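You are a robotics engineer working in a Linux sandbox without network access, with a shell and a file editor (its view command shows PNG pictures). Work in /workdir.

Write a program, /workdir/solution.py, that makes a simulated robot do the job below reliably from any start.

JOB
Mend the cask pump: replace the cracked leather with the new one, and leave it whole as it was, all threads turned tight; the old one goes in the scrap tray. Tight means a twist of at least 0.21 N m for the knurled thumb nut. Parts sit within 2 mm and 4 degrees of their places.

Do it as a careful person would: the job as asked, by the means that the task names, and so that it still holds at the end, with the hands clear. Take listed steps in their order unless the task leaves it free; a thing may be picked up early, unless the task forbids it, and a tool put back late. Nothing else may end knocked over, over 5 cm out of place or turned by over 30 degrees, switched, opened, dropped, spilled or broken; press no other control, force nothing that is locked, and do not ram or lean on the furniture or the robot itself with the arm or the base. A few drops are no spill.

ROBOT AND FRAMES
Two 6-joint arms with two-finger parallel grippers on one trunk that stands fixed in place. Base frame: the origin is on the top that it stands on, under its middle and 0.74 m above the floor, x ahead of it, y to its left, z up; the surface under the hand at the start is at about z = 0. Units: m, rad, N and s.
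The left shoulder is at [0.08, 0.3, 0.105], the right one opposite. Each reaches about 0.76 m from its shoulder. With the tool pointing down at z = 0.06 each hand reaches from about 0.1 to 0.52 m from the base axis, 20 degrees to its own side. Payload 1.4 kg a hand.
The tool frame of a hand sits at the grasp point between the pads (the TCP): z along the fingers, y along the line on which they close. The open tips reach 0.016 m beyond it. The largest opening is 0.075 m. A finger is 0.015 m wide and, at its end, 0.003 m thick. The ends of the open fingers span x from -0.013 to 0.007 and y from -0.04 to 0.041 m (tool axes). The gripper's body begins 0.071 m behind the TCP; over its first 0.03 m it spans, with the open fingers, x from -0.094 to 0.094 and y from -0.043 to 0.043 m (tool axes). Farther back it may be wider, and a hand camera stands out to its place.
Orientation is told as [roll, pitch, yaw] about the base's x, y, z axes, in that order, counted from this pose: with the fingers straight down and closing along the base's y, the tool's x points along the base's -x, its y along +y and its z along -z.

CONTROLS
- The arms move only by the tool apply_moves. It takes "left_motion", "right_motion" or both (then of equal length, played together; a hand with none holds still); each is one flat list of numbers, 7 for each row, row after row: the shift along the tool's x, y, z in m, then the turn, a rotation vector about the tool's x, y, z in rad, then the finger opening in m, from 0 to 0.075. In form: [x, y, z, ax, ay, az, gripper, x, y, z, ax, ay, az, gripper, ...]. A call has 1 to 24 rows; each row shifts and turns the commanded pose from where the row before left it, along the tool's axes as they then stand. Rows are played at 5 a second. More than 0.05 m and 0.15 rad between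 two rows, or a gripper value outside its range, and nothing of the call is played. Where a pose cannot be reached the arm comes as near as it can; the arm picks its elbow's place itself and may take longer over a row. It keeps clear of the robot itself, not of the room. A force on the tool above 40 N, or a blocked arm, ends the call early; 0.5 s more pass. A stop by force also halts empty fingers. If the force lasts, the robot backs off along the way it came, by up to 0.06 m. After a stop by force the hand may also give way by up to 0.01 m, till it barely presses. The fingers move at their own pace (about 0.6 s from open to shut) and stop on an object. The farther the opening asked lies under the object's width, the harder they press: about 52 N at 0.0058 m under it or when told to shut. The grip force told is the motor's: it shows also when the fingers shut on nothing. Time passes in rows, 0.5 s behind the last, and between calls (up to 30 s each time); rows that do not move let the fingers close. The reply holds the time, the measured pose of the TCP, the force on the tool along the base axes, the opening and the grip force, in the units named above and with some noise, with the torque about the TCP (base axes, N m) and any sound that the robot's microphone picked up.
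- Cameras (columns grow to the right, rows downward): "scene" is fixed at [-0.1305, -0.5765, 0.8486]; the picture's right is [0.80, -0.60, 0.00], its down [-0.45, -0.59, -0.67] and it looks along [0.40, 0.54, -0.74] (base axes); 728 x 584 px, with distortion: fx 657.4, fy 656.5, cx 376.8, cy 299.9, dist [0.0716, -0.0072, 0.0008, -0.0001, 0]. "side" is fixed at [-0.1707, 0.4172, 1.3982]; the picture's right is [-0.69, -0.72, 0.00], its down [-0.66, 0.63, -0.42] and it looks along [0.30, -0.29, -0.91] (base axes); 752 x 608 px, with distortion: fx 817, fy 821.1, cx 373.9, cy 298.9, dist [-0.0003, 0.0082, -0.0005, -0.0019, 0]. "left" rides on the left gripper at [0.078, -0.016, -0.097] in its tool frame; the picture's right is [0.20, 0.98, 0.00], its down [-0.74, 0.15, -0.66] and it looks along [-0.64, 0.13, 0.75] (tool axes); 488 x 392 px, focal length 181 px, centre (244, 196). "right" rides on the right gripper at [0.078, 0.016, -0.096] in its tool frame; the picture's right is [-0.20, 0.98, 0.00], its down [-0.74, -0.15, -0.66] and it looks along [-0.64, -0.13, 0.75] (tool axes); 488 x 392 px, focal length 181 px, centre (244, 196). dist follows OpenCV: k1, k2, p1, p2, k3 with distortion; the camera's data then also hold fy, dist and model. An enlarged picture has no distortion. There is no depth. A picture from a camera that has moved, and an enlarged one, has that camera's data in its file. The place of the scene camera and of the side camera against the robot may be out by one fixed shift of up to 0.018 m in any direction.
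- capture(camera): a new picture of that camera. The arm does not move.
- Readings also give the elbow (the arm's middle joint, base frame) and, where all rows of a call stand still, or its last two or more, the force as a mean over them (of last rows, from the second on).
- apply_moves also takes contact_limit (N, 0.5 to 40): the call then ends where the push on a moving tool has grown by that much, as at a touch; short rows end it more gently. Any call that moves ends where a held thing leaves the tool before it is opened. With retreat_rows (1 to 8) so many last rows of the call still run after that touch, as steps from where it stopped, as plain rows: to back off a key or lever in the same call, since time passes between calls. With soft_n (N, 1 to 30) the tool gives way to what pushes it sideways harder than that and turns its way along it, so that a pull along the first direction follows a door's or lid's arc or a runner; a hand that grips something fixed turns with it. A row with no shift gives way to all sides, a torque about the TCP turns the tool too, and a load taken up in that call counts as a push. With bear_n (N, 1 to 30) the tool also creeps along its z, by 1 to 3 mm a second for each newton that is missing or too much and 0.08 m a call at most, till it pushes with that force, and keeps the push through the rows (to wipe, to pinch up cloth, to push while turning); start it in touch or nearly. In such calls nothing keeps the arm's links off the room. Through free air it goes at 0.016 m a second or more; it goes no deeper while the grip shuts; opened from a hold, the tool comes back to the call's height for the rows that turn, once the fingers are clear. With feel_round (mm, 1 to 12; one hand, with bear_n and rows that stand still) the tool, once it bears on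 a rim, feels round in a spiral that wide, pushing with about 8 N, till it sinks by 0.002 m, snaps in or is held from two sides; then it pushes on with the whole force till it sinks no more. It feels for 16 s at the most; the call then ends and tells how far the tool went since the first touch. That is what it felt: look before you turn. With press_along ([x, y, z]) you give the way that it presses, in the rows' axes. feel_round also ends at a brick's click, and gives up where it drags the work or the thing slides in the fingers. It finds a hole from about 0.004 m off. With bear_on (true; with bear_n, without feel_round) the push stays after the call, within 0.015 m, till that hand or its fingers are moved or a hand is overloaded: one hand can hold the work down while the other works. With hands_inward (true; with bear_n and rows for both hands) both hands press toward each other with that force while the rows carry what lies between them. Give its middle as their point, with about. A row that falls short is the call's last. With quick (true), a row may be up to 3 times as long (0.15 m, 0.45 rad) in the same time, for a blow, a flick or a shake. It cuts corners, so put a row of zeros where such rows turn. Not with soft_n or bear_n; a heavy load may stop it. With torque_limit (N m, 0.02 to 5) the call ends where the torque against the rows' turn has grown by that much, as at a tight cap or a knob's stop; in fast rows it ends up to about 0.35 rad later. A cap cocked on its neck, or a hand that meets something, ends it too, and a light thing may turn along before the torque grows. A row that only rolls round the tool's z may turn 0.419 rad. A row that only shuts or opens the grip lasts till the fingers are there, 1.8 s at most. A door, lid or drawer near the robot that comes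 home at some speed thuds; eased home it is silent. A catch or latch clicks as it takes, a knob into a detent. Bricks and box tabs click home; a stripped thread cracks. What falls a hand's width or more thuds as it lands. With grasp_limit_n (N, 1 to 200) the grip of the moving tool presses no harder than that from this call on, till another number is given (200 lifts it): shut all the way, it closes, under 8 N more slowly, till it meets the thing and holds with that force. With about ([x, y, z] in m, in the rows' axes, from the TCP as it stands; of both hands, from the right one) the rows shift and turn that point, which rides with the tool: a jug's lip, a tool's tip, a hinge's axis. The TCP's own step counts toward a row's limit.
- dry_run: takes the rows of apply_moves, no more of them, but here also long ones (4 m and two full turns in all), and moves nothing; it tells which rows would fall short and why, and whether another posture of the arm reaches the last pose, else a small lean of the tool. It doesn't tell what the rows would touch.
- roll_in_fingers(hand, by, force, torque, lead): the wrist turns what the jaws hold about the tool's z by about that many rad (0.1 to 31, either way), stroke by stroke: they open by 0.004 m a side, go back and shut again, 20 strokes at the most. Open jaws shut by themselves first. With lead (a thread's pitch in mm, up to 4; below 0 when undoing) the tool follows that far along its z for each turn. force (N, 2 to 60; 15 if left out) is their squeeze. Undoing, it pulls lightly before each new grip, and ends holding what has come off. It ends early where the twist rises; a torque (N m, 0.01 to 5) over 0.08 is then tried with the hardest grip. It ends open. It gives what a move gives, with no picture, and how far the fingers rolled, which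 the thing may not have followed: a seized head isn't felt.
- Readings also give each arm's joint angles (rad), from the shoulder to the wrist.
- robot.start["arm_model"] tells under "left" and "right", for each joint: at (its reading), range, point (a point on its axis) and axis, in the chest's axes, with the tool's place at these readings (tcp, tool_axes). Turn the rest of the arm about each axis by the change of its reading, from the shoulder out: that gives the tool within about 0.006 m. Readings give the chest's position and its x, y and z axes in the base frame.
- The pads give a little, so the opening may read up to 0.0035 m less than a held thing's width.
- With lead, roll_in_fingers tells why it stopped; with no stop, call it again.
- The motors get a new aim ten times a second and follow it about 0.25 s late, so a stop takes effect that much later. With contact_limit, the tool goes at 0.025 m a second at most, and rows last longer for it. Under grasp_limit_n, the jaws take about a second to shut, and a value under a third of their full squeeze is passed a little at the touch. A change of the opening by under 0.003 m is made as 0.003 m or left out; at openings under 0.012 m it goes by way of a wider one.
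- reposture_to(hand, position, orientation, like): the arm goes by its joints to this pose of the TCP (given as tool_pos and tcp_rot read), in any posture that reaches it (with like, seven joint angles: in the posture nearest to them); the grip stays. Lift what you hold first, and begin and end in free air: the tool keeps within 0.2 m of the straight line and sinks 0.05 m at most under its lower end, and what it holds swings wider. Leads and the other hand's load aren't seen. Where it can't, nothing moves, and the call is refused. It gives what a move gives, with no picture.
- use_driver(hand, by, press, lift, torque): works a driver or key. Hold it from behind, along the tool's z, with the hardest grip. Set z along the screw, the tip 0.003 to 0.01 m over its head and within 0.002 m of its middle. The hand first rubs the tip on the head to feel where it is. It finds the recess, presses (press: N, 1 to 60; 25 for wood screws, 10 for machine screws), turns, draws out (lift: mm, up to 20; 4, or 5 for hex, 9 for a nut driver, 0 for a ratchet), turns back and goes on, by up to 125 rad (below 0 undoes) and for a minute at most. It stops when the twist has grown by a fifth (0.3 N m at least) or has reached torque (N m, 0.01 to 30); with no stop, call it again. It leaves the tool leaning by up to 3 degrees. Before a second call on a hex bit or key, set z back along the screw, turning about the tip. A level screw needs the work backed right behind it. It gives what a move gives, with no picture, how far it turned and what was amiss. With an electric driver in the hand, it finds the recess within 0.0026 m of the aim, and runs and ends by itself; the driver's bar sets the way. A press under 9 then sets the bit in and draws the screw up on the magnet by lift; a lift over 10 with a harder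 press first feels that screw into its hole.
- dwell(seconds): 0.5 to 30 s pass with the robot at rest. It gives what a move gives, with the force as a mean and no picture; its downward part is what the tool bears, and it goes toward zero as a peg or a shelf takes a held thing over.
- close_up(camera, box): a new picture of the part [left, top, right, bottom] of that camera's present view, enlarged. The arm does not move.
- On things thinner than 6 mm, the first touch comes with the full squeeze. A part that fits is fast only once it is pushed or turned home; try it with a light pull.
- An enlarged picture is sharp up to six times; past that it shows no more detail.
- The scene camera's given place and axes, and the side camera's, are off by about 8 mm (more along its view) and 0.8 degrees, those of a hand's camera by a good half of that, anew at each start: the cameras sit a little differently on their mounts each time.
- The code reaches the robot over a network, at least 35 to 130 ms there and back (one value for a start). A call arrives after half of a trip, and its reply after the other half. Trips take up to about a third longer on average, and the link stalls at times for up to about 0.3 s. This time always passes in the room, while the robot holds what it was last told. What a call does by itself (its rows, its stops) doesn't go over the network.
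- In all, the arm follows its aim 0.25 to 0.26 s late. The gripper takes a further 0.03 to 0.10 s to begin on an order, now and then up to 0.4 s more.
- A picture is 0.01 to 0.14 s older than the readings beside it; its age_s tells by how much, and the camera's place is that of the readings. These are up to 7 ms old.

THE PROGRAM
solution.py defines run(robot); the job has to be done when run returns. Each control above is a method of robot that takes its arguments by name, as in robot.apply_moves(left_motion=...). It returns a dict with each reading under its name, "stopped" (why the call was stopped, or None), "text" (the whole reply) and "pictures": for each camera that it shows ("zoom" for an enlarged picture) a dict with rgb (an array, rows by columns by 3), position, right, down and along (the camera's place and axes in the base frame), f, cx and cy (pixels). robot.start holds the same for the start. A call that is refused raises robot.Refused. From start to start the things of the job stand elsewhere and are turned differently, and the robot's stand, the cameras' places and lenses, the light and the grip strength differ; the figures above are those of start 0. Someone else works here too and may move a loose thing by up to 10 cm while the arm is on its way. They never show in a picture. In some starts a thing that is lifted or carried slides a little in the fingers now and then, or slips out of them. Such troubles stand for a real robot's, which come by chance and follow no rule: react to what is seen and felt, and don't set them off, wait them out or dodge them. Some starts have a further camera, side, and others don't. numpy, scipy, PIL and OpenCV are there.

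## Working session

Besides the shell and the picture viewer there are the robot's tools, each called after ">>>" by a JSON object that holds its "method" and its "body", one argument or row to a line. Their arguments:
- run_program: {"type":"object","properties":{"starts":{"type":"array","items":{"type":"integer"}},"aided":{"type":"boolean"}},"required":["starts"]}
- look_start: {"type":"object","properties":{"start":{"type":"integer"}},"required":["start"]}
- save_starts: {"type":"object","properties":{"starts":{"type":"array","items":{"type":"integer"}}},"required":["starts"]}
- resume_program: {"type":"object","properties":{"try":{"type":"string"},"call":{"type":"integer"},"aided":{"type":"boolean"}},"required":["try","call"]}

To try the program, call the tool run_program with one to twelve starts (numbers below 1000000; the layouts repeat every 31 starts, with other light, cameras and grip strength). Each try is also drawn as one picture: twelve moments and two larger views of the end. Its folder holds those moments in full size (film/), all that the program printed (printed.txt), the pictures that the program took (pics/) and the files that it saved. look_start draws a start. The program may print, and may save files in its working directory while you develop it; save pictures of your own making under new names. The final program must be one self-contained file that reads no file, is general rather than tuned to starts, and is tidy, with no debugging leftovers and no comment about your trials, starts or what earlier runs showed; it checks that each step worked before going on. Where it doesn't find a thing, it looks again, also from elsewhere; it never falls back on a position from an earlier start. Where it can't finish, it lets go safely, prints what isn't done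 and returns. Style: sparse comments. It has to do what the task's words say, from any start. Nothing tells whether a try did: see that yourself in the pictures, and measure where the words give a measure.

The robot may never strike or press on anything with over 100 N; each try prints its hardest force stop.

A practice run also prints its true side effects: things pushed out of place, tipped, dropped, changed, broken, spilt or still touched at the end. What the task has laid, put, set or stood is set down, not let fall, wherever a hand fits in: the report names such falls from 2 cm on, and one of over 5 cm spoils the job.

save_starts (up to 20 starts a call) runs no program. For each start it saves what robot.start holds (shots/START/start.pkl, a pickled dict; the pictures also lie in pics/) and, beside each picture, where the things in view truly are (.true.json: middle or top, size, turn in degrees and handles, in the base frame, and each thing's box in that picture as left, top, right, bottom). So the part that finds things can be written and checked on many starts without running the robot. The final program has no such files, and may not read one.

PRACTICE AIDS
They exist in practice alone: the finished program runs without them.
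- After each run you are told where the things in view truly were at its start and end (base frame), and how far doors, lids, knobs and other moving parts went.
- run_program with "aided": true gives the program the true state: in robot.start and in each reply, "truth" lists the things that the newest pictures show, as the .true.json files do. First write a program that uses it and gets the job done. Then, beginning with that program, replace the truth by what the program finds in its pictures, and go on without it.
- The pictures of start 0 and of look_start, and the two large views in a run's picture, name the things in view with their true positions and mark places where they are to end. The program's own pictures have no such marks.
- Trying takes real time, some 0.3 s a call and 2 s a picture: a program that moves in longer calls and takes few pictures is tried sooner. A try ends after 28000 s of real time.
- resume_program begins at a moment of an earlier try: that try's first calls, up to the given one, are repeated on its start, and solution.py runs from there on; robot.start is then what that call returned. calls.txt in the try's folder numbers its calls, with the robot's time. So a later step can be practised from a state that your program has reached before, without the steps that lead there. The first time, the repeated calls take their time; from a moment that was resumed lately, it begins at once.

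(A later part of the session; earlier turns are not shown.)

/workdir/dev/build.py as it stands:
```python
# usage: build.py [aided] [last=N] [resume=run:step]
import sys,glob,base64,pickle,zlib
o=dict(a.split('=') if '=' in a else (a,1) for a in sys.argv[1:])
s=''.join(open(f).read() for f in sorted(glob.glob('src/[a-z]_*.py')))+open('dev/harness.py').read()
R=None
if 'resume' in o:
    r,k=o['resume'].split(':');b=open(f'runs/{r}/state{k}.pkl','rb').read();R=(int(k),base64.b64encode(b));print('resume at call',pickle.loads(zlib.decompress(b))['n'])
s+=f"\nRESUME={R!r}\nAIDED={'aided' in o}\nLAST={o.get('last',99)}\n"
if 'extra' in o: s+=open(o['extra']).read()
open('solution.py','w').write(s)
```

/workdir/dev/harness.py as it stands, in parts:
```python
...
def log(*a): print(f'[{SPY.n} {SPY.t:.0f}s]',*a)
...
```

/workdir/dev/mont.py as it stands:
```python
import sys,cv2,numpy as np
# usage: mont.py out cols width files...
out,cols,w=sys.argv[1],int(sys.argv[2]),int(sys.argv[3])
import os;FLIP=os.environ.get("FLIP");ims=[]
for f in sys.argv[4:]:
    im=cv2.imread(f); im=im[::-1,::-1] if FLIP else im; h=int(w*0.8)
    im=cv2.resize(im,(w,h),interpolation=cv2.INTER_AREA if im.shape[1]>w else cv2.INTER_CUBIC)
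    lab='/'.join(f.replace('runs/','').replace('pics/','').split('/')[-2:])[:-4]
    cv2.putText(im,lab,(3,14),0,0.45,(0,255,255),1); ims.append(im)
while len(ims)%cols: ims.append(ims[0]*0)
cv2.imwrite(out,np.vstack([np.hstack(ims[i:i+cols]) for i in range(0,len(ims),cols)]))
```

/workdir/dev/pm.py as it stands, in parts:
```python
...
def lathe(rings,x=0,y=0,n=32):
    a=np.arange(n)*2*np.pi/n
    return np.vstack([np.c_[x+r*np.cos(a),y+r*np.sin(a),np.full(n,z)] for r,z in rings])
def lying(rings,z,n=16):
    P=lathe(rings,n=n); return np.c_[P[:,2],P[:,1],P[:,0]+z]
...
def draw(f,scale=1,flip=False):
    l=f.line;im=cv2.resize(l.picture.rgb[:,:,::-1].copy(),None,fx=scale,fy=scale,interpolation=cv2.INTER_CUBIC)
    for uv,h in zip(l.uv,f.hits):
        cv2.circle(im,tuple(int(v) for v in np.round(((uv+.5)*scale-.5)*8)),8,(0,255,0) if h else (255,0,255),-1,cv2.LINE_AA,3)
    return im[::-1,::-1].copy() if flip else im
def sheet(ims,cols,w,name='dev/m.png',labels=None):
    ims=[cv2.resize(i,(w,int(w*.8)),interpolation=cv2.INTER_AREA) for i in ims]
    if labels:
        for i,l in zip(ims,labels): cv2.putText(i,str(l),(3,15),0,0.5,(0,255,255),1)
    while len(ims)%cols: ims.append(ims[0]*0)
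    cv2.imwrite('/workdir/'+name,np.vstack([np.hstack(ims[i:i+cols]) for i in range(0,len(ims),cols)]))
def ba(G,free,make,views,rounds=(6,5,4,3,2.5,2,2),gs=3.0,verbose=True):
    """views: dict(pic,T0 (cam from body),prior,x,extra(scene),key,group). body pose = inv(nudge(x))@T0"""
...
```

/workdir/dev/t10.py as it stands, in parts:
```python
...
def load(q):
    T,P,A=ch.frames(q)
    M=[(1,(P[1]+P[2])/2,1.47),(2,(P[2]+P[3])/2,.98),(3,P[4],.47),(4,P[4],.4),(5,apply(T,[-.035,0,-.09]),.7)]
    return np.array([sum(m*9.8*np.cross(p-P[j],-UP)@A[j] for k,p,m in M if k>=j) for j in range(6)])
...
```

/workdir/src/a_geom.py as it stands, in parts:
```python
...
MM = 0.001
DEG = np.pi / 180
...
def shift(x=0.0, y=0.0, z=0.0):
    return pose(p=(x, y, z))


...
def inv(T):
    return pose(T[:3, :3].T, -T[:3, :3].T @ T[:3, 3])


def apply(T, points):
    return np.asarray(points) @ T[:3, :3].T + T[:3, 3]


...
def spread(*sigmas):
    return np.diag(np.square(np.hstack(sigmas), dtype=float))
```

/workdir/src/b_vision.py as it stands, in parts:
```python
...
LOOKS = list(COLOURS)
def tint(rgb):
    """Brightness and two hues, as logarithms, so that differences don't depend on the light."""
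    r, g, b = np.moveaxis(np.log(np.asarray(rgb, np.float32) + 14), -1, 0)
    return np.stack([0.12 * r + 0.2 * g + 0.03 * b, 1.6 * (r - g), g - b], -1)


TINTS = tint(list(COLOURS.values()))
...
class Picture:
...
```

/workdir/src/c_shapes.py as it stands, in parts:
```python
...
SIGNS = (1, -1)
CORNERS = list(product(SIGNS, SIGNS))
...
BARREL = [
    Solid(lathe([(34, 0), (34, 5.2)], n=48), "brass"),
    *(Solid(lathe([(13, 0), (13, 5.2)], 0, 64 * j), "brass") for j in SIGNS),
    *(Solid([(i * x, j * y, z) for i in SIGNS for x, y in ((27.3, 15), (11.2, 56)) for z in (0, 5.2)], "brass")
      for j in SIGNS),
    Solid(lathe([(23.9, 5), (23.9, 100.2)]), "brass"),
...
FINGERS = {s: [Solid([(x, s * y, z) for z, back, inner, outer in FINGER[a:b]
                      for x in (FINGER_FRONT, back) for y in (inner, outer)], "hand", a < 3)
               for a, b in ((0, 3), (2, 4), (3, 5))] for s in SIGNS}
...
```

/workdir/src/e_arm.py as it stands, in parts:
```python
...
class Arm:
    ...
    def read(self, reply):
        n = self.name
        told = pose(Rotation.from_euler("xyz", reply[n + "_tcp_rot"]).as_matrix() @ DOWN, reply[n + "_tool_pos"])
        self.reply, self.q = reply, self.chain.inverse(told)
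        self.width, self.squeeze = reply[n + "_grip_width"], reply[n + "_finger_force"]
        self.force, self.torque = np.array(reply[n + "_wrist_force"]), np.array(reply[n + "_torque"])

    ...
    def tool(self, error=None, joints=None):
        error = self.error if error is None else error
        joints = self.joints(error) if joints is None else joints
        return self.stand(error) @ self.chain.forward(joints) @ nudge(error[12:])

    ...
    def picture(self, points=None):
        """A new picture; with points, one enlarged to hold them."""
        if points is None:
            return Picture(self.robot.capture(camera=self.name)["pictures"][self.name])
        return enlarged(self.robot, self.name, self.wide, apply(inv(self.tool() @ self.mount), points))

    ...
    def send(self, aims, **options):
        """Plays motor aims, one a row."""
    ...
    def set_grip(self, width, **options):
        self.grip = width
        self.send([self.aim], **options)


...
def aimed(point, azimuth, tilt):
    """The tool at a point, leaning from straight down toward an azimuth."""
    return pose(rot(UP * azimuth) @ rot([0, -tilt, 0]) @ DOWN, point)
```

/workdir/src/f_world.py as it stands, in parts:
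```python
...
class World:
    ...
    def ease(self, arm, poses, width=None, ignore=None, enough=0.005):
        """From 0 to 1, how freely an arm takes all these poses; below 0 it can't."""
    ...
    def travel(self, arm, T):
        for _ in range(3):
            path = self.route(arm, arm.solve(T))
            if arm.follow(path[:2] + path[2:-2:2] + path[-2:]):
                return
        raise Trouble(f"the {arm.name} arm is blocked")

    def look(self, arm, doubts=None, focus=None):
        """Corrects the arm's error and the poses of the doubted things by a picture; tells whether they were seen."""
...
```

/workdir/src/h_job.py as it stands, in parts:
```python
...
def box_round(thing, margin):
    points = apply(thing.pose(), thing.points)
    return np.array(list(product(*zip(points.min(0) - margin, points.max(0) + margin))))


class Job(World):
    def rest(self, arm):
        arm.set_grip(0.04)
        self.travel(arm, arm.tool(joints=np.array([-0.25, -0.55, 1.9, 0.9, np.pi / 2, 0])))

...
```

>>> {"method": "run_program", "body": {
  "starts": [15],
  "aided": true
}}

```text
start 15: the program ran to its end; ended at 886 s after 622 calls; force stops 0; side effects: none; picture: runs/017_start15/film.png
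truly, at the start (base frame, m): new leather middle [0.215, 0.193, 0.01], turned -82.0 degrees; pump barrel middle [0.289, 0.05, 0.151], turned -90.0 degrees; knurled thumb nut middle [0.307, 0.114, 0.089], turned -90.0 degrees; knurled thumb nut middle [0.307, -0.014, 0.089], turned -90.0 degrees; scrap top [0.267, -0.22, 0.004], turned -90.0 degrees; leaflet middle [0.522, 0.403, 0.133], turned -94.0 degrees; scrap tray middle [0.267, -0.22, 0.011], turned -90.0 degrees
truly, at the end (base frame, m): new leather middle [0.215, 0.193, 0.01], turned -82.0 degrees; pump barrel middle [0.468, 0.054, 0.076], turned -92.0 degrees; knurled thumb nut middle [0.29, 0.13, 0.033], turned -136.0 degrees; knurled thumb nut middle [0.285, -0.031, 0.033], turned -180.0 degrees; cracked leather middle [0.307, 0.05, 0.08], turned -90.0 degrees; scrap top [0.267, -0.22, 0.004], turned -90.0 degrees; leaflet middle [0.522, 0.403, 0.133], turned -94.0 degrees; scrap tray middle [0.267, -0.22, 0.011], turned -90.0 degrees
 0.1]
[388 543s] un -0.05 [-2.3  1.1  1. ] [-3.7 -0.1  0.1]
[397 556s] un -0.06 [-2.8  0.6  1.1] [-3.2  1.3 -0.4]
[400 560s] look r FAIL q0.34/225 [ 0.  -0.1 -0.1] 
[405 568s] un -0.07 [-2.4  1.6  1.7] [-3.1  1.5  1. ]
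[413 580s] un -0.04 [-2.6  1.3  2.6] [-3.7  0.3  0.5]
[422 593s] un -0.05 [-2.4  1.3  2.8] [-3.4  0.6  0.3]
[434 610s] un -0.07 [-2.6  1.4  3.2] [-3.5  0.4 -0.2]
[446 626s] un -0.08 [-2.7  0.3  2.6] [-3.4 -0.5  0. ]
[458 642s] un -0.05 [-3.3 -0.1  3.7] [-3.4  0.1  0.4]
[466 654s] un -0.04 [-2.7  0.4  3.5] [-3.7 -1.6 -1.1]
[473 666s] un -0.04 [-2.7  1.1  4.1] [-3.4  0.1 -0.1]
[485 682s] un -0.06 [-2.3  1.5  5.8] [-4.   0.4  0.8]
[491 692s] un -0.09 [-2.5  1.4  5.1] [-2.9  0.2  0.2]
[498 704s] un -0.09 [-2.4  1.3  5.4] [-3.1  0.7 -0.2]
[508 718s] un -0.04 [-2.7  1.6  5.5] [-1.8  0.5 -0.3]
[517 731s] un -0.06 [-2.7  0.7  6. ] [-2.9  0.5  0.1]
[525 743s] un -0.09 [-2.9  1.6  6.8] [-2.9  0.  -0.1]
[534 757s] un -0.08 [-2.7  0.8  6.6] [-3.2  1.1 -0.4]
[540 767s] un -0.05 [-2.9  1.3  7.8] [-3.4 -0.4  0.7]
[550 781s] un -0.08 [-2.9  0.8  7.3] [-3.9 -0.3  0.8]
[551 782s] pull [-3.6  0.6  1.5] [-2.2  2.9 -6.7]
[561 796s] un -0.04 [-1.6  0.4  8. ] [-2.3  0.   0.1]
[562 798s] pull [-1.5  0.4  5.7] [-0.2 -0.1 -2. ]
[566 807s] look r OK q0.87/208 [0.5 0.1 0.6]  | nut q0.83/24 [-0.   0.2  0.5  0.3  7.1 -0. ] err[-1.6 -1.1  0.3] tilt 1.3/1
[568 808s] look r OK q0.65/242 [ 0.3 -0.2 -0.3]  | nut q0.83/53 [-0.1 -0.  -0.  -2.6 -1.5  0. ] err[-1.6 -0.7  0.2] tilt 1.1/1
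[575 816s] put nut [ 0.5  1.9 -0.2  5.8 -1.2 -0.5] [-0.5  0.2  1.8]
[579 820s] look r OK q0.89/305 [ 1.  -1.  -0.7]  | nut q0.79/78 [ 0.7 -0.2  0.1 -0.  -0.1  0.2] err[-1.8 -0.3 -0.2] tilt 0.0/0
[582 830s] STEP 3 cpu 15
[582 830s] choose barrel left 1.0 -30 55
[586 840s] look l OK q0.38/29 [-0.2 -0.6 -0.3]  | barrel q0.93/129 [ 2.6  1.2  0.  -0.5  0.3 14.5] err[1.9 0.9 0.2] tilt 0.0/0
[589 844s] look l OK q0.45/22 [-0.  0. -0.]  | barrel q0.90/148 [-0.2 -0.2  0.   0.1  0.3 -3.5] err[1.7 0.7 0.2] tilt 0.0/0
[600 859s] look l OK q0.00/0 [ 0.  0. -0.]  | barrel q0.74/155 [  3.6  -3.2   1.9 -33.4 -28.7  15.7] err[ 2.4 -0.6  4.2] tilt 3.3/2
[602 860s] look l OK q0.00/0 [ 0.  0. -0.]  | barrel q0.84/152 [ 0.5 -0.5 -0.  -5.8 -4.9 -0.6] err[ 1.3 -1.3  2.4] tilt 1.6/0
[609 868s] put barrel [-0.1  2.7  2.6  7.3 10.2  5.6] [ 1.8 -0.5 -0.4]
[613 871s] look l OK q0.00/0 [ 0.   0.  -0.5]  | barrel q0.91/109 [ 0.2  0.3  0.1 -0.1  0.2 -8.3] err[0.7 0.4 0.3] tilt 0.0/0
[616 879s] STEP 4 cpu 20
[622 886s] ALL DONE
```

```bash
cd /workdir && r=runs/017_start15; grep -v '] un' $r/printed.txt | head -42 | cut -c1-170; ls $r/*.jpg | sed 's#.*/##' | tr '\n' ' '; FLIP=1 python dev/mont.py dev/m.png 2 760 $(ls $r/pics/*.png | tail -4)
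```

```text
[2 1s] mount True
[4 2s] mount True
[4 2s] STEP 0 cpu 1
[10 18s] look l OK q0.92/159 [ 1.2  6.8 -5.3]  | barrel q1.00/80 [0. 0. 0. 0. 0. 0.] err[-0.4  0.   0.2] tilt 0.0/0
[12 23s] look l OK q0.94/123 [ 0.8 -0.3  0.9]  | barrel q1.00/86 [-0.1 -0.  -0.  -0.  -0.1 -0.1] err[-0.5 -0.   0.2] tilt 0.0/0
[16 33s] look r OK q0.95/156 [  9.7 -17.8 -13. ]  | barrel q0.91/78 [-0.  -0.  -0.   0.2 -0.1 -0.2] err[-0.6 -0.1  0.2] tilt 0.0/0
[18 36s] look r OK q0.95/158 [ 0.6  2.9 -1.1]  | barrel q0.96/102 [-0.2 -0.   0.   0.3 -0.3 -0.1] err[-0.7 -0.1  0.2] tilt 0.0/0
[20 42s] STEP 1 cpu 2
[20 42s] strokes left -100 -25 14.0
[24 49s] look l OK q0.92/178 [ 0.7 -0.1  0.2]  | nut q0.92/24 [ 0.2  0.8 -0.  -0.  -0.  -0. ] err[ 0.2  0.8 -0.3] tilt 0.0/0
[27 52s] look l OK q0.87/224 [-0.3  0.1 -0.2]  | nut q0.76/45 [-0.1  0.2 -0.  -0.   0.   0.1] err[ 0.1  0.9 -0.3] tilt 0.0/0
[320 446s] pull [ 3.7 -0.2  9.9] [ 0.1  0.4 -2. ]
[323 452s] look l OK q0.94/143 [ 0.   0.2 -0.3]  | nut q0.77/22 [ 0.  -0.   0.3 -5.8 -1.9 -0. ] err[-0.3  0.8  0.5] tilt 0.7/1
[325 453s] look l OK q0.87/263 [ 0.1  0.1 -0.3]  | nut q0.78/46 [-0.   0.  -0.1  1.8 -4.5  0. ] err[-0.6 -0.2  0.6] tilt 0.6/0
[332 461s] put nut [ 6.2 -2.4 -0.2 -1.2 -2.8 -4.1] [0.3 1.  1.6]
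[336 465s] look l OK q0.88/294 [-0.3 -0.1 -0.4]  | nut q0.88/68 [ 1.5 -0.9  0.1  0.1  0.   0. ] err[-0.   0.5 -0.2] tilt 0.0/0
[338 470s] STEP 2 cpu 8
[338 470s] strokes right 25 120 16.7
[342 477s] look r OK q0.89/202 [-0.5  1.2  0.6]  | nut q0.58/24 [-2.5 -1.4 -0.   0.  -0.   0.1] err[-2.5 -1.4 -0.3] tilt 0.0/0
[345 480s] look r OK q0.87/226 [0.2 0.9 0.2]  | nut q0.71/49 [ 0.4  0.5 -0.1 -0.1  0.1 -0.3] err[-2.2 -0.9 -0.4] tilt 0.0/0
[400 560s] look r FAIL q0.34/225 [ 0.  -0.1 -0.1] 
[551 782s] pull [-3.6  0.6  1.5] [-2.2  2.9 -6.7]
[562 798s] pull [-1.5  0.4  5.7] [-0.2 -0.1 -2. ]
[566 807s] look r OK q0.87/208 [0.5 0.1 0.6]  | nut q0.83/24 [-0.   0.2  0.5  0.3  7.1 -0. ] err[-1.6 -1.1  0.3] tilt 1.3/1
[568 808s] look r OK q0.65/242 [ 0.3 -0.2 -0.3]  | nut q0.83/53 [-0.1 -0.  -0.  -2.6 -1.5  0. ] err[-1.6 -0.7  0.2] tilt 1.1/1
[575 816s] put nut [ 0.5  1.9 -0.2  5.8 -1.2 -0.5] [-0.5  0.2  1.8]
[579 820s] look r OK q0.89/305 [ 1.  -1.  -0.7]  | nut q0.79/78 [ 0.7 -0.2  0.1 -0.  -0.1  0.2] err[-1.8 -0.3 -0.2] tilt 0.0/0
[582 830s] STEP 3 cpu 15
[582 830s] choose barrel left 1.0 -30 55
[586 840s] look l OK q0.38/29 [-0.2 -0.6 -0.3]  | barrel q0.93/129 [ 2.6  1.2  0.  -0.5  0.3 14.5] err[1.9 0.9 0.2] tilt 0.0/0
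[589 844s] look l OK q0.45/22 [-0.  0. -0.]  | barrel q0.90/148 [-0.2 -0.2  0.   0.1  0.3 -3.5] err[1.7 0.7 0.2] tilt 0.0/0
[600 859s] look l OK q0.00/0 [ 0.  0. -0.]  | barrel q0.74/155 [  3.6  -3.2   1.9 -33.4 -28.7  15.7] err[ 2.4 -0.6  4.2] tilt 3.3/2
[602 860s] look l OK q0.00/0 [ 0.  0. -0.]  | barrel q0.84/152 [ 0.5 -0.5 -0.  -5.8 -4.9 -0.6] err[ 1.3 -1.3  2.4] tilt 1.6/0
[609 868s] put barrel [-0.1  2.7  2.6  7.3 10.2  5.6] [ 1.8 -0.5 -0.4]
[613 871s] look l OK q0.00/0 [ 0.   0.  -0.5]  | barrel q0.91/109 [ 0.2  0.3  0.1 -0.1  0.2 -8.3] err[0.7 0.4 0.3] tilt 0.0/0
[616 879s] STEP 4 cpu 20
[622 886s] ALL DONE
fit0010.jpg fit0012.jpg fit0016.jpg fit0018.jpg fit0024.jpg fit0027.jpg fit0323.jpg fit0325.jpg fit0336.jpg fit0342.jpg fit0345.jpg fit0400.jpg fit0566.jpg fit0568.jpg fit0579.jpg fit0586.jpg fit0589.jpg fit0600.jpg fit0602.jpg fit0613.jpg 
```

View /workdir/dev/m.png

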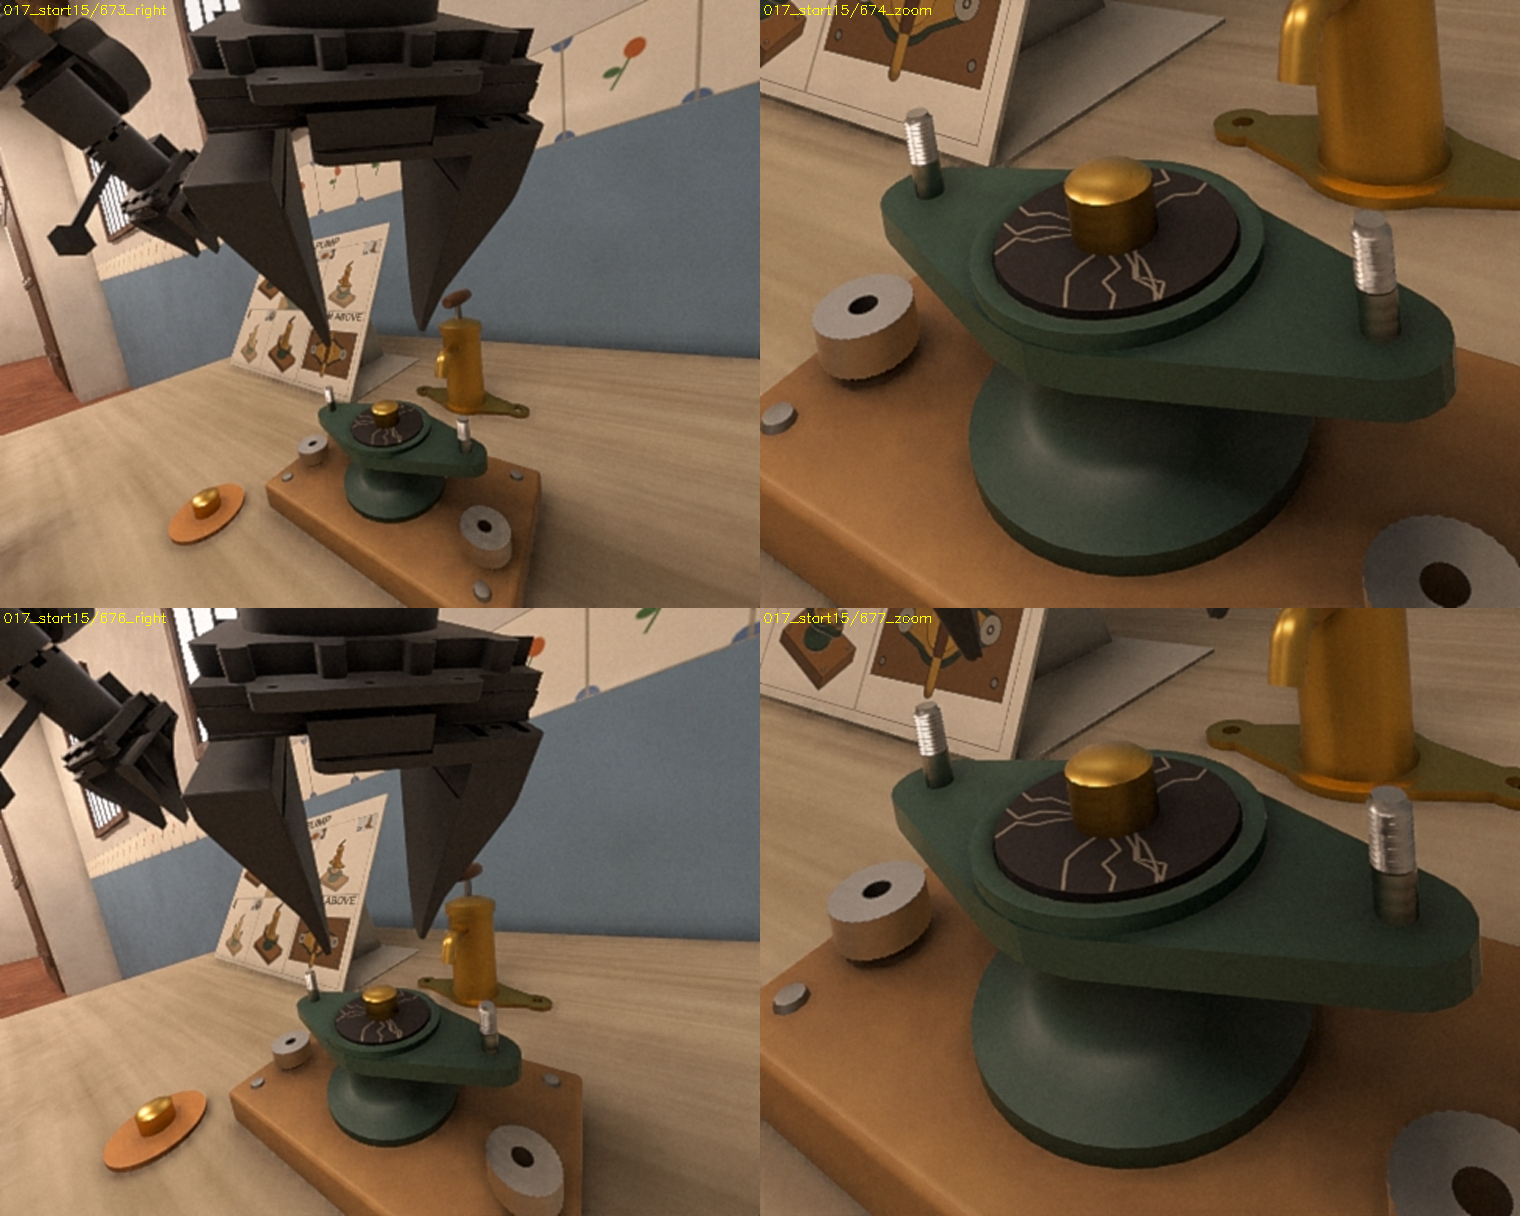

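```bash
cd /workdir && r=runs/017_start15; python dev/mont.py dev/m.png 3 540 $r/fit0325.jpg $r/fit0336.jpg $r/fit0345.jpg $r/fit0400.jpg $r/fit0579.jpg $r/fit0600.jpg; sed -n '/^def ba/,/^def draw/p' dev/pm.py; grep -n '^def \|^exec' dev/pm.py; cat $r/pics/677_zoom.json | head -c 600; ls $r/pics | tail -3
```

```text
def ba(G,free,make,views,rounds=(6,5,4,3,2.5,2,2),gs=3.0,verbose=True):
    """views: dict(pic,T0 (cam from body),prior,x,extra(scene),key,group). body pose = inv(nudge(x))@T0"""
    G=dict(G);G0=dict(G);n=len(free)
    groups={}
    for i,v in enumerate(views): groups.setdefault(v.get('group',i),[]).append(v)
    for reach in rounds:
        cache={};data=[]
        for gr in groups.values():
            A=[]
            for v in gr:
                key=v.get('key')
                if key not in cache:
                    raw=make(G,key);S=[Solid(*s) for s in raw]
                    D=[make({**G,k:G[k]+.01},key) for k in free]
                    cache[key]=S,[np.stack([(np.array(d[j][0],float)-np.array(raw[j][0],float))/.01*MM for d in D],1) for j in range(len(S))]
                S,dV=cache[key]
                build=lambda x:[(S,inv(nudge(x))@v['T0'])]+v.get('extra',[])
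                x=gr[0]['x'];sc=build(x);l=Outline(v['pic'],sc,1);off,good=l.measure(reach)
                J=np.einsum('nic,nc->ni',l.flow(twists_of(build,x,1)),l.normal)
                dX=np.zeros((len(off),n,3))
                for j in set(l.solid):
                    m=l.solid==j;r=l.rows[m];t=r[:,7,None,None]
                    dX[m]=((1-t)*dV[j][r[:,5].astype(int)]+t*dV[j][r[:,6].astype(int)])@sc[0][1][:3,:3].T
                X=l.X[:,None];Jg=np.einsum('nic,nc->ni',l.picture.f*(dX[...,:2]-X[...,:2]/X[...,2:]*dX[...,2:])/X[...,2:],l.normal)
                A.append((J,Jg,off,good));v['line']=l;v['off']=off;v['good']=good
            data.append([np.concatenate(a) for a in zip(*A)])
        dg=np.zeros(n);dxs=[np.zeros(6) for _ in data]
        for scale in np.geomspace(reach/2,max(reach/6,.5),6):
            H=np.eye(n)/gs**2;b=-H@np.array([G[k]-G0[k] for k in free]);back=[]
            for (J,Jg,off,good),dx,gr in zip(data,dxs,groups.values()):
                w=good/(1+((off-J@dx-Jg@dg)/scale)**2)/4;F=np.linalg.inv(gr[0]['prior'])
                Hi=np.linalg.inv(J.T@(J*w[:,None])+F);E=J.T@(Jg*w[:,None]);bi=J.T@(w*off)-F@gr[0]['x']
                H+=Jg.T@(Jg*w[:,None])-E.T@Hi@E;b+=Jg.T@(w*off)-E.T@Hi@bi;back.append((Hi,E,bi))
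            dg=np.linalg.solve(H,b);dxs=[Hi@(bi-E@dg) for Hi,E,bi in back]
        for k,d in zip(free,dg): G[k]+=d
        for gr,dx in zip(groups.values(),dxs):
            x=gr[0]['x']+dx
            for v in gr: v['x']=x
        allo=np.concatenate([d[2] for d in data]);allg=np.concatenate([d[3] for d in data])
        if verbose: print(reach,'hit',np.mean((abs(allo)<1.3)&(allg>.2)).round(3),'mad',np.median(abs(allo[allg>.2])).round(3))
    print({k:round(float(G[k]),2) for k in free})
    return G
class V:
    def __init__(s,v): s.line=v['line'];s.hits=(abs(v['off'])<1.3)&(v['good']>.2)
FG=dict(x0=4.76,x1=5.17,x2=5.2,x3=5.5,z0=15,z1=-12.7,z2=-50,z3=-62,t0=2.9,t1=7.6,t2=23.3,t3=24,b0=-7.5,b1=-30,b2=-62,zb=15.2,g0=0,gs=4)
def hand(g,key):
    g=type('G',(),g);S=[];side,w=key
    for s in(-1,1):
        y=lambda t:s*(w/2+t)
        i=lambda z:y(g.g0+g.gs*(15-z)/100)
        L=[[(g.x0,i(g.z0),g.z0),(g.x0,y(g.t0),g.z0),(g.b0,i(g.zb),g.zb),(g.b0,y(g.t0),g.zb)],
           [(g.x1,i(g.z1),g.z1),(g.x1,y(g.t1),g.z1),(g.b1,i(g.z1),g.z1),(g.b1,y(g.t1),g.z1)],
           [(g.x2,i(g.z2),g.z2),(g.x2,y(g.t2),g.z2),(g.b2,i(g.z2),g.z2),(g.b2,y(g.t2),g.z2)],
           [(g.x3,i(g.z3),g.z3),(g.x3,y(g.t3),g.z3),(-90,i(g.z3),g.z3),(-90,y(g.t3),g.z3)]]
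        for k in range(3): S.append((L[k]+L[k+1],'hand',k<2))
    S.append((list(product((-94,5),(-44,44),(-60,-90))),'hand',False))
    return S
def mount(side):
    z=np.array([-0.6423,0.1333*side,0.7548]);z/=norm(z)
    x=np.array([0.2032*side,0.9791,0]);x-=z*(x@z);x/=norm(x)
    return pose(np.c_[x,np.cross(z,x),z],[0.0782,-0.0162*side,-0.0973])
FG.update({'x0': 5.7, 'x1': 5.7, 'x2': 5.7,'x3':5.7, 'z0': 13.74, 'z1': -12.96, 'z2': -49.54, 't0': 2.85, 't1': 7.64, 't2': 22.96, 'b0': -7.39, 'b1': -30.96, 'b2': -61.59, 'zb': 11.64, 'g0': -0.47, 'gs': 5.23})
4:def lathe(rings,x=0,y=0,n=32):
7:def lying(rings,z,n=16):
11:def pump(g,key=None):
38:def draw(f,scale=1,flip=False):
43:def sheet(ims,cols,w,name='dev/m.png',labels=None):
49:def ba(G,free,make,views,rounds=(6,5,4,3,2.5,2,2),gs=3.0,verbose=True):
94:def hand(g,key):
106:def mount(side):
{"position": [0.1753, -0.0454, 0.175], "right": [-0.6259, 0.7602, 0.1743], "down": [0.1863, -0.0713, 0.9799], "along": [0.7573, 0.6458, -0.097], "f": 468.9, "cx": 264.8, "cy": 430.9, "age_s": 0.106}676_right.png
677_zoom.json
677_zoom.png
```

View /workdir/dev/m.png

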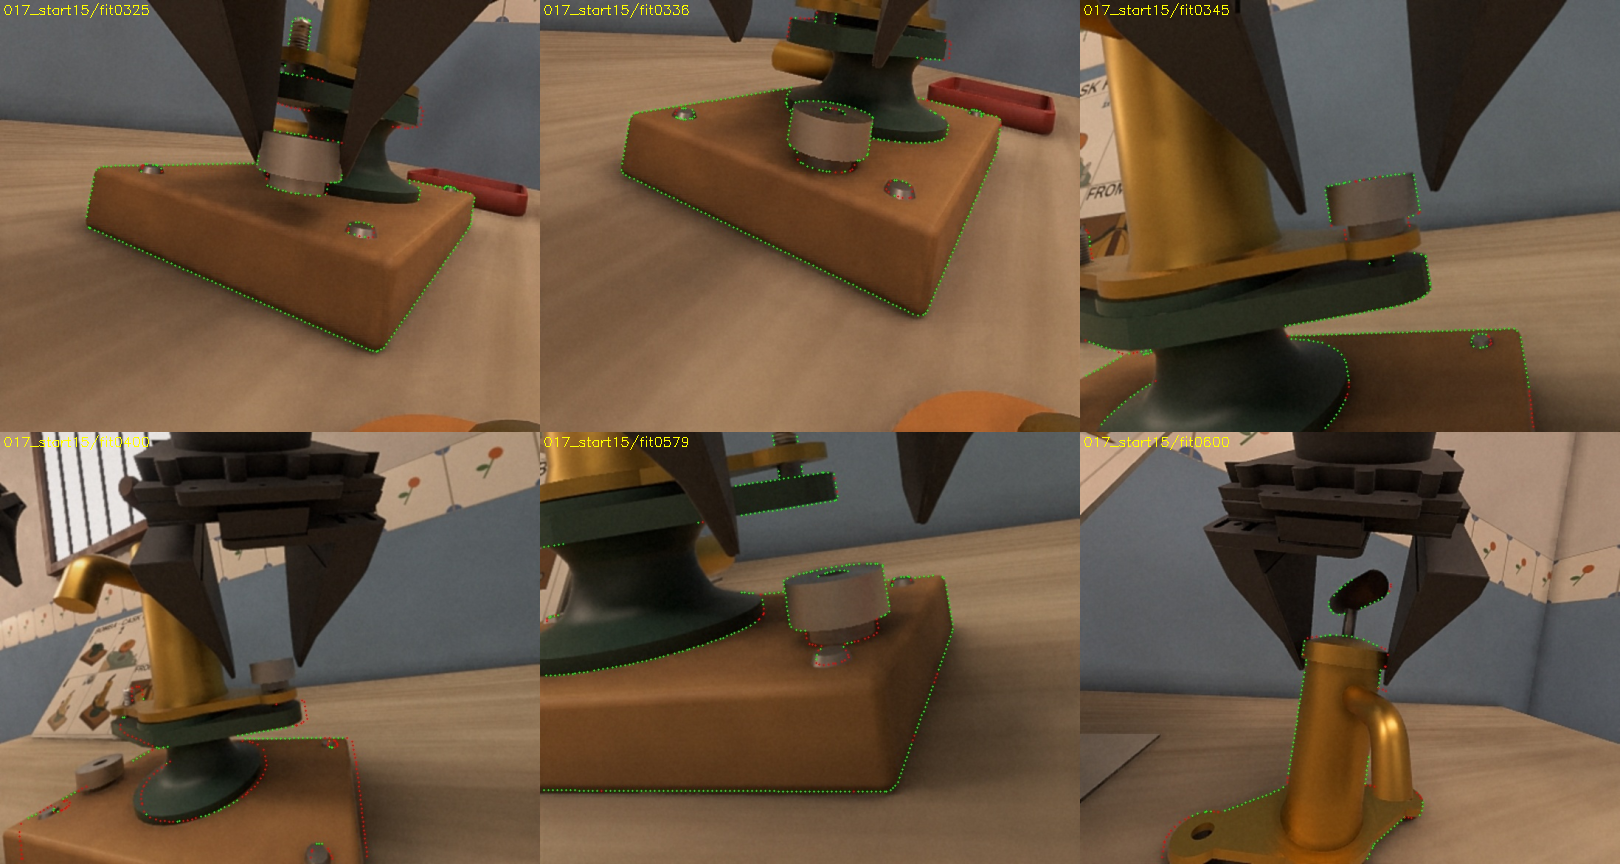

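```bash
cd /workdir && cat > dev/x5.py <<'E'
def steps(self):
    def peek():
        V=[]
        def shot(arm,pts,tag):
            p=arm.picture(pts);V.append((dict(rgb=p.rgb,f=p.f,cx=p.centre[0]+.5,cy=p.centre[1]+.5,right=[1,0,0],down=[0,1,0],along=[0,0,1],position=[0,0,0]),inv(arm.tool()@arm.mount),arm.mount,arm.width,tag))
        for arm in self.arms:
            arm.set_grip(.075)
            for tag,pt,L in (('pump',[0,0,.06],[(az,ti,.21) for az in(0,35,70,105) for ti in(5,28,50)]),('new',self.new.T[:3,3],[(az,ti,.18) for az in(0,45,90) for ti in(0,20,40)]),('tray',self.tray.T[:3,3],[(az,ti,.22) for az in(0,45,-45) for ti in(0,35)]),('barrel',self.barrel.T[:3,3]+[0,0,.05],[(az,ti,.24) for az in(50,80,110) for ti in(15,35,50)])):
                for az,ti,d in L:
                    T=aimed(pt,-arm.side*az*DEG,ti*DEG)@shift(*-apply(arm.mount,np.array([0,-.38,.925])*d))
                    if self.ease(arm,[T],enough=.02)<.25: continue
                    self.travel(arm,T);arm.send([arm.aim]);self.look(arm)
                    shot(arm,list(product((-.05,.05),(-.085,.085),(.02,.09))) if tag=='pump' else box_round(getattr(self,tag),.01),tag)
            self.rest(arm)
        pickle.dump((V,[t.T for t in(*self.nuts,self.new,self.tray,self.barrel)]),open('views.pkl','wb'));log([v[-1] for v in V])
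    return [None]*4+[peek]
Job.steps=steps
E
python dev/build.py aided resume=017_start15:4 extra=dev/x5.py
```

```text
resume at call 616
```

>>> {"method": "resume_program", "body": {
  "try": "017_start15",
  "call": 616,
  "aided": true
}}

```text
start 15: the program ran to its end; ended at 1061 s after 146 calls; force stops 0; side effects: none; picture: runs/018_start15/film.png
truly, at the start (base frame, m): new leather middle [0.215, 0.193, 0.01], turned -82.0 degrees; pump barrel middle [0.289, 0.05, 0.151], turned -90.0 degrees; knurled thumb nut middle [0.307, 0.114, 0.089], turned -90.0 degrees; knurled thumb nut middle [0.307, -0.014, 0.089], turned -90.0 degrees; scrap top [0.267, -0.22, 0.004], turned -90.0 degrees; leaflet middle [0.522, 0.403, 0.133], turned -94.0 degrees; scrap tray middle [0.267, -0.22, 0.011], turned -90.0 degrees
truly, at the end (base frame, m): new leather middle [0.215, 0.193, 0.01], turned -82.0 degrees; pump barrel middle [0.468, 0.054, 0.076], turned -92.0 degrees; knurled thumb nut middle [0.29, 0.13, 0.033], turned -136.0 degrees; knurled thumb nut middle [0.285, -0.031, 0.033], turned -180.0 degrees; cracked leather middle [0.307, 0.05, 0.08], turned -90.0 degrees; scrap top [0.267, -0.22, 0.004], turned -90.0 degrees; leaflet middle [0.522, 0.403, 0.133], turned -94.0 degrees; scrap tray middle [0.267, -0.22, 0.011], turned -90.0 degrees
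[616 0s] STEP 4 cpu 1
[694 977s] look r OK q0.94/228 [-0.3  1.3 -1.4] 
[698 981s] look r OK q0.97/266 [-0.4  0.6 -1.6] 
[743 1036s] look r FAIL q0.05/8 [-0.1  0.1 -0. ] 
[747 1041s] look r FAIL q0.00/0 [0. 0. 0.] 
[762 1061s] ['pump', 'pump', 'pump', 'pump', 'pump', 'pump', 'pump', 'pump', 'new', 'new', 'new', 'new', 'new', 'new', 'tray', 'barrel', 'barrel', 'pump', 'pump', 'pump', 'pump', 'pump', 'pump', 'pump', 'pump', 'new', 'new', 'tray', 'tray', 'tray', 'tray', 'barrel', 'barrel', 'barrel']
[762 1061s] ALL DONE
```

```bash
cd /workdir && cat > dev/lib.py <<'E'
import glob,json,pickle,time
for f in sorted(glob.glob('src/[a-z]_*.py')): exec(open(f).read())
_s=open('dev/pm.py').read();exec(_s[_s.index('def draw'):_s.index('FG=dict')])
np.set_printoptions(precision=1,suppress=True,linewidth=190)
log=lambda *a:None
log_look=log
E
cat > dev/t11.py <<'E'
exec(open('dev/lib.py').read())
W,Ts=pickle.load(open('runs/018_start15/views.pkl','rb'))
G=dict(nr=13.9,cr=10,n0=5,n1=17,hr=4.2,ax=Ts[0][0,3]/MM,ay=Ts[0][1,3]/MM,bx=Ts[1][0,3]/MM,by=Ts[1][1,3]/MM,sr=3.9,st=94,sy=64,lr=29,lt=5,kr=10,k1=17,k2=20,ox=0,oy=0,lx=Ts[2][0,3]/MM,ly=Ts[2][1,3]/MM,lt2=4,er=14,px=38.2,py=4,p0=61.1,p1=70.2,fr=42,fz=29.2,bt=24.2,s0=4,s1=3.2,sz=26.5,rt=73.5)
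def make(g,key):
    g=type('G',(),g)
    E=[(0.3,0),(1.5,.4),(2.6,1.5),(3,3),(3,g.bt-3),(2.6,g.bt-1.5),(1.5,g.bt-.4),(.3,g.bt)]
    S=[(np.vstack([lathe(E,57*i,97*j,12) for i,j in CORNERS]),'board'),*((lathe([(g.s0,g.bt),(g.s1,g.sz)],45*i,85*j,16),'steel') for i,j in CORNERS),
     (lathe([(g.fr,g.bt),(g.fr,g.fz)],n=48),'green'),(lathe([(39,29),(22,39)]),'green',False),(lathe([(22,30),(22,61)]),'green',False),
     (np.vstack([lathe([(g.er,g.p0),(g.er,g.p1)],0,64*j,16) for j in SIGNS]+[list(product((-g.px,g.px),(-g.py,g.py),(g.p0,g.p1)))]),'green'),
     (lathe([(34,70),(34,g.rt)]),'green',False),(lying([(8,20),(8,60)],45),'brass',False),*((lathe([(g.sr,g.p1),(g.sr,g.st-1),(3,g.st)],0,g.sy*j,16),'steel') for j in SIGNS)]
    for x,y in((g.ax,g.ay),(g.bx,g.by)):
        S+=[(lathe([(g.nr,g.bt+g.n0),(g.nr,g.bt+g.n1)],x,y),'steel'),(lathe([(g.cr,g.bt),(g.cr,g.bt+g.n0)],x,y),'steel'),(lathe([(g.hr,g.bt+g.n1-.1),(g.hr,g.bt+g.n1+.05)],x,y,16),'hole')]
    for x,y,z,t,l in((g.ox,g.oy,g.p1,g.lt,'cracked'),(g.lx,g.ly,0,g.lt2,'leather')):
        S+=[(lathe([(g.lr,z),(g.lr,z+t)],x,y,48),l),(lathe([(g.kr,z+t),(g.kr,z+g.k1),(g.kr*.7,z+(g.k1+g.k2*2)/3),(g.kr*.25,z+g.k2)],x,y),'brass')]
    S+=[(apply(Ts[4],s.points)/MM,LOOKS[s.look],False) for s in BARREL]
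    return S
TINTS[LOOKS.index('cracked')]=tint([58,42,38])
views=[dict(pic=Picture(d),T0=C,prior=spread([.002]*3,[.01]*3),x=np.zeros(6),extra=[(FINGERS[s],inv(M)@shift(0,s*w/2)) for s in SIGNS]) for d,C,M,w,tag in W if tag in('pump','new')]
G=ba(G,[k for k in G if k!='rt'],make,views,rounds=(7,5,4,3,2,2))
sheet([draw(V(views[i]),2,True) for i in(0,4,9,16,19,22)],3,540)
print(views[0]['pic'].rgb[196,244])
E
python dev/t11.py
```

```text
7 hit 0.599 mad 0.884
5 hit 0.895 mad 0.205
4 hit 0.914 mad 0.176
3 hit 0.923 mad 0.169
2 hit 0.933 mad 0.16
2 hit 0.931 mad 0.157
{'nr': 13.92, 'cr': 5.47, 'n0': 4.98, 'n1': 17.05, 'hr': 4.17, 'ax': -16.85, 'ay': 80.1, 'bx': -22.33, 'by': -80.92, 'sr': 3.93, 'st': 94.0, 'sy': 63.99, 'lr': 28.99, 'lt': 5.07, 'kr': 10.45, 'k1': 17.77, 'k2': 19.44, 'ox': 0.02, 'oy': 0.01, 'lx': -91.51, 'ly': 142.71, 'lt2': 4.61, 'er': 13.95, 'px': 35.55, 'py': 7.48, 'p0': 60.97, 'p1': 69.97, 'fr': 41.89, 'fz': 29.07, 'bt': 23.95, 's0': 4.86, 's1': 3.9, 'sz': 26.27}
[44 48 33]
```

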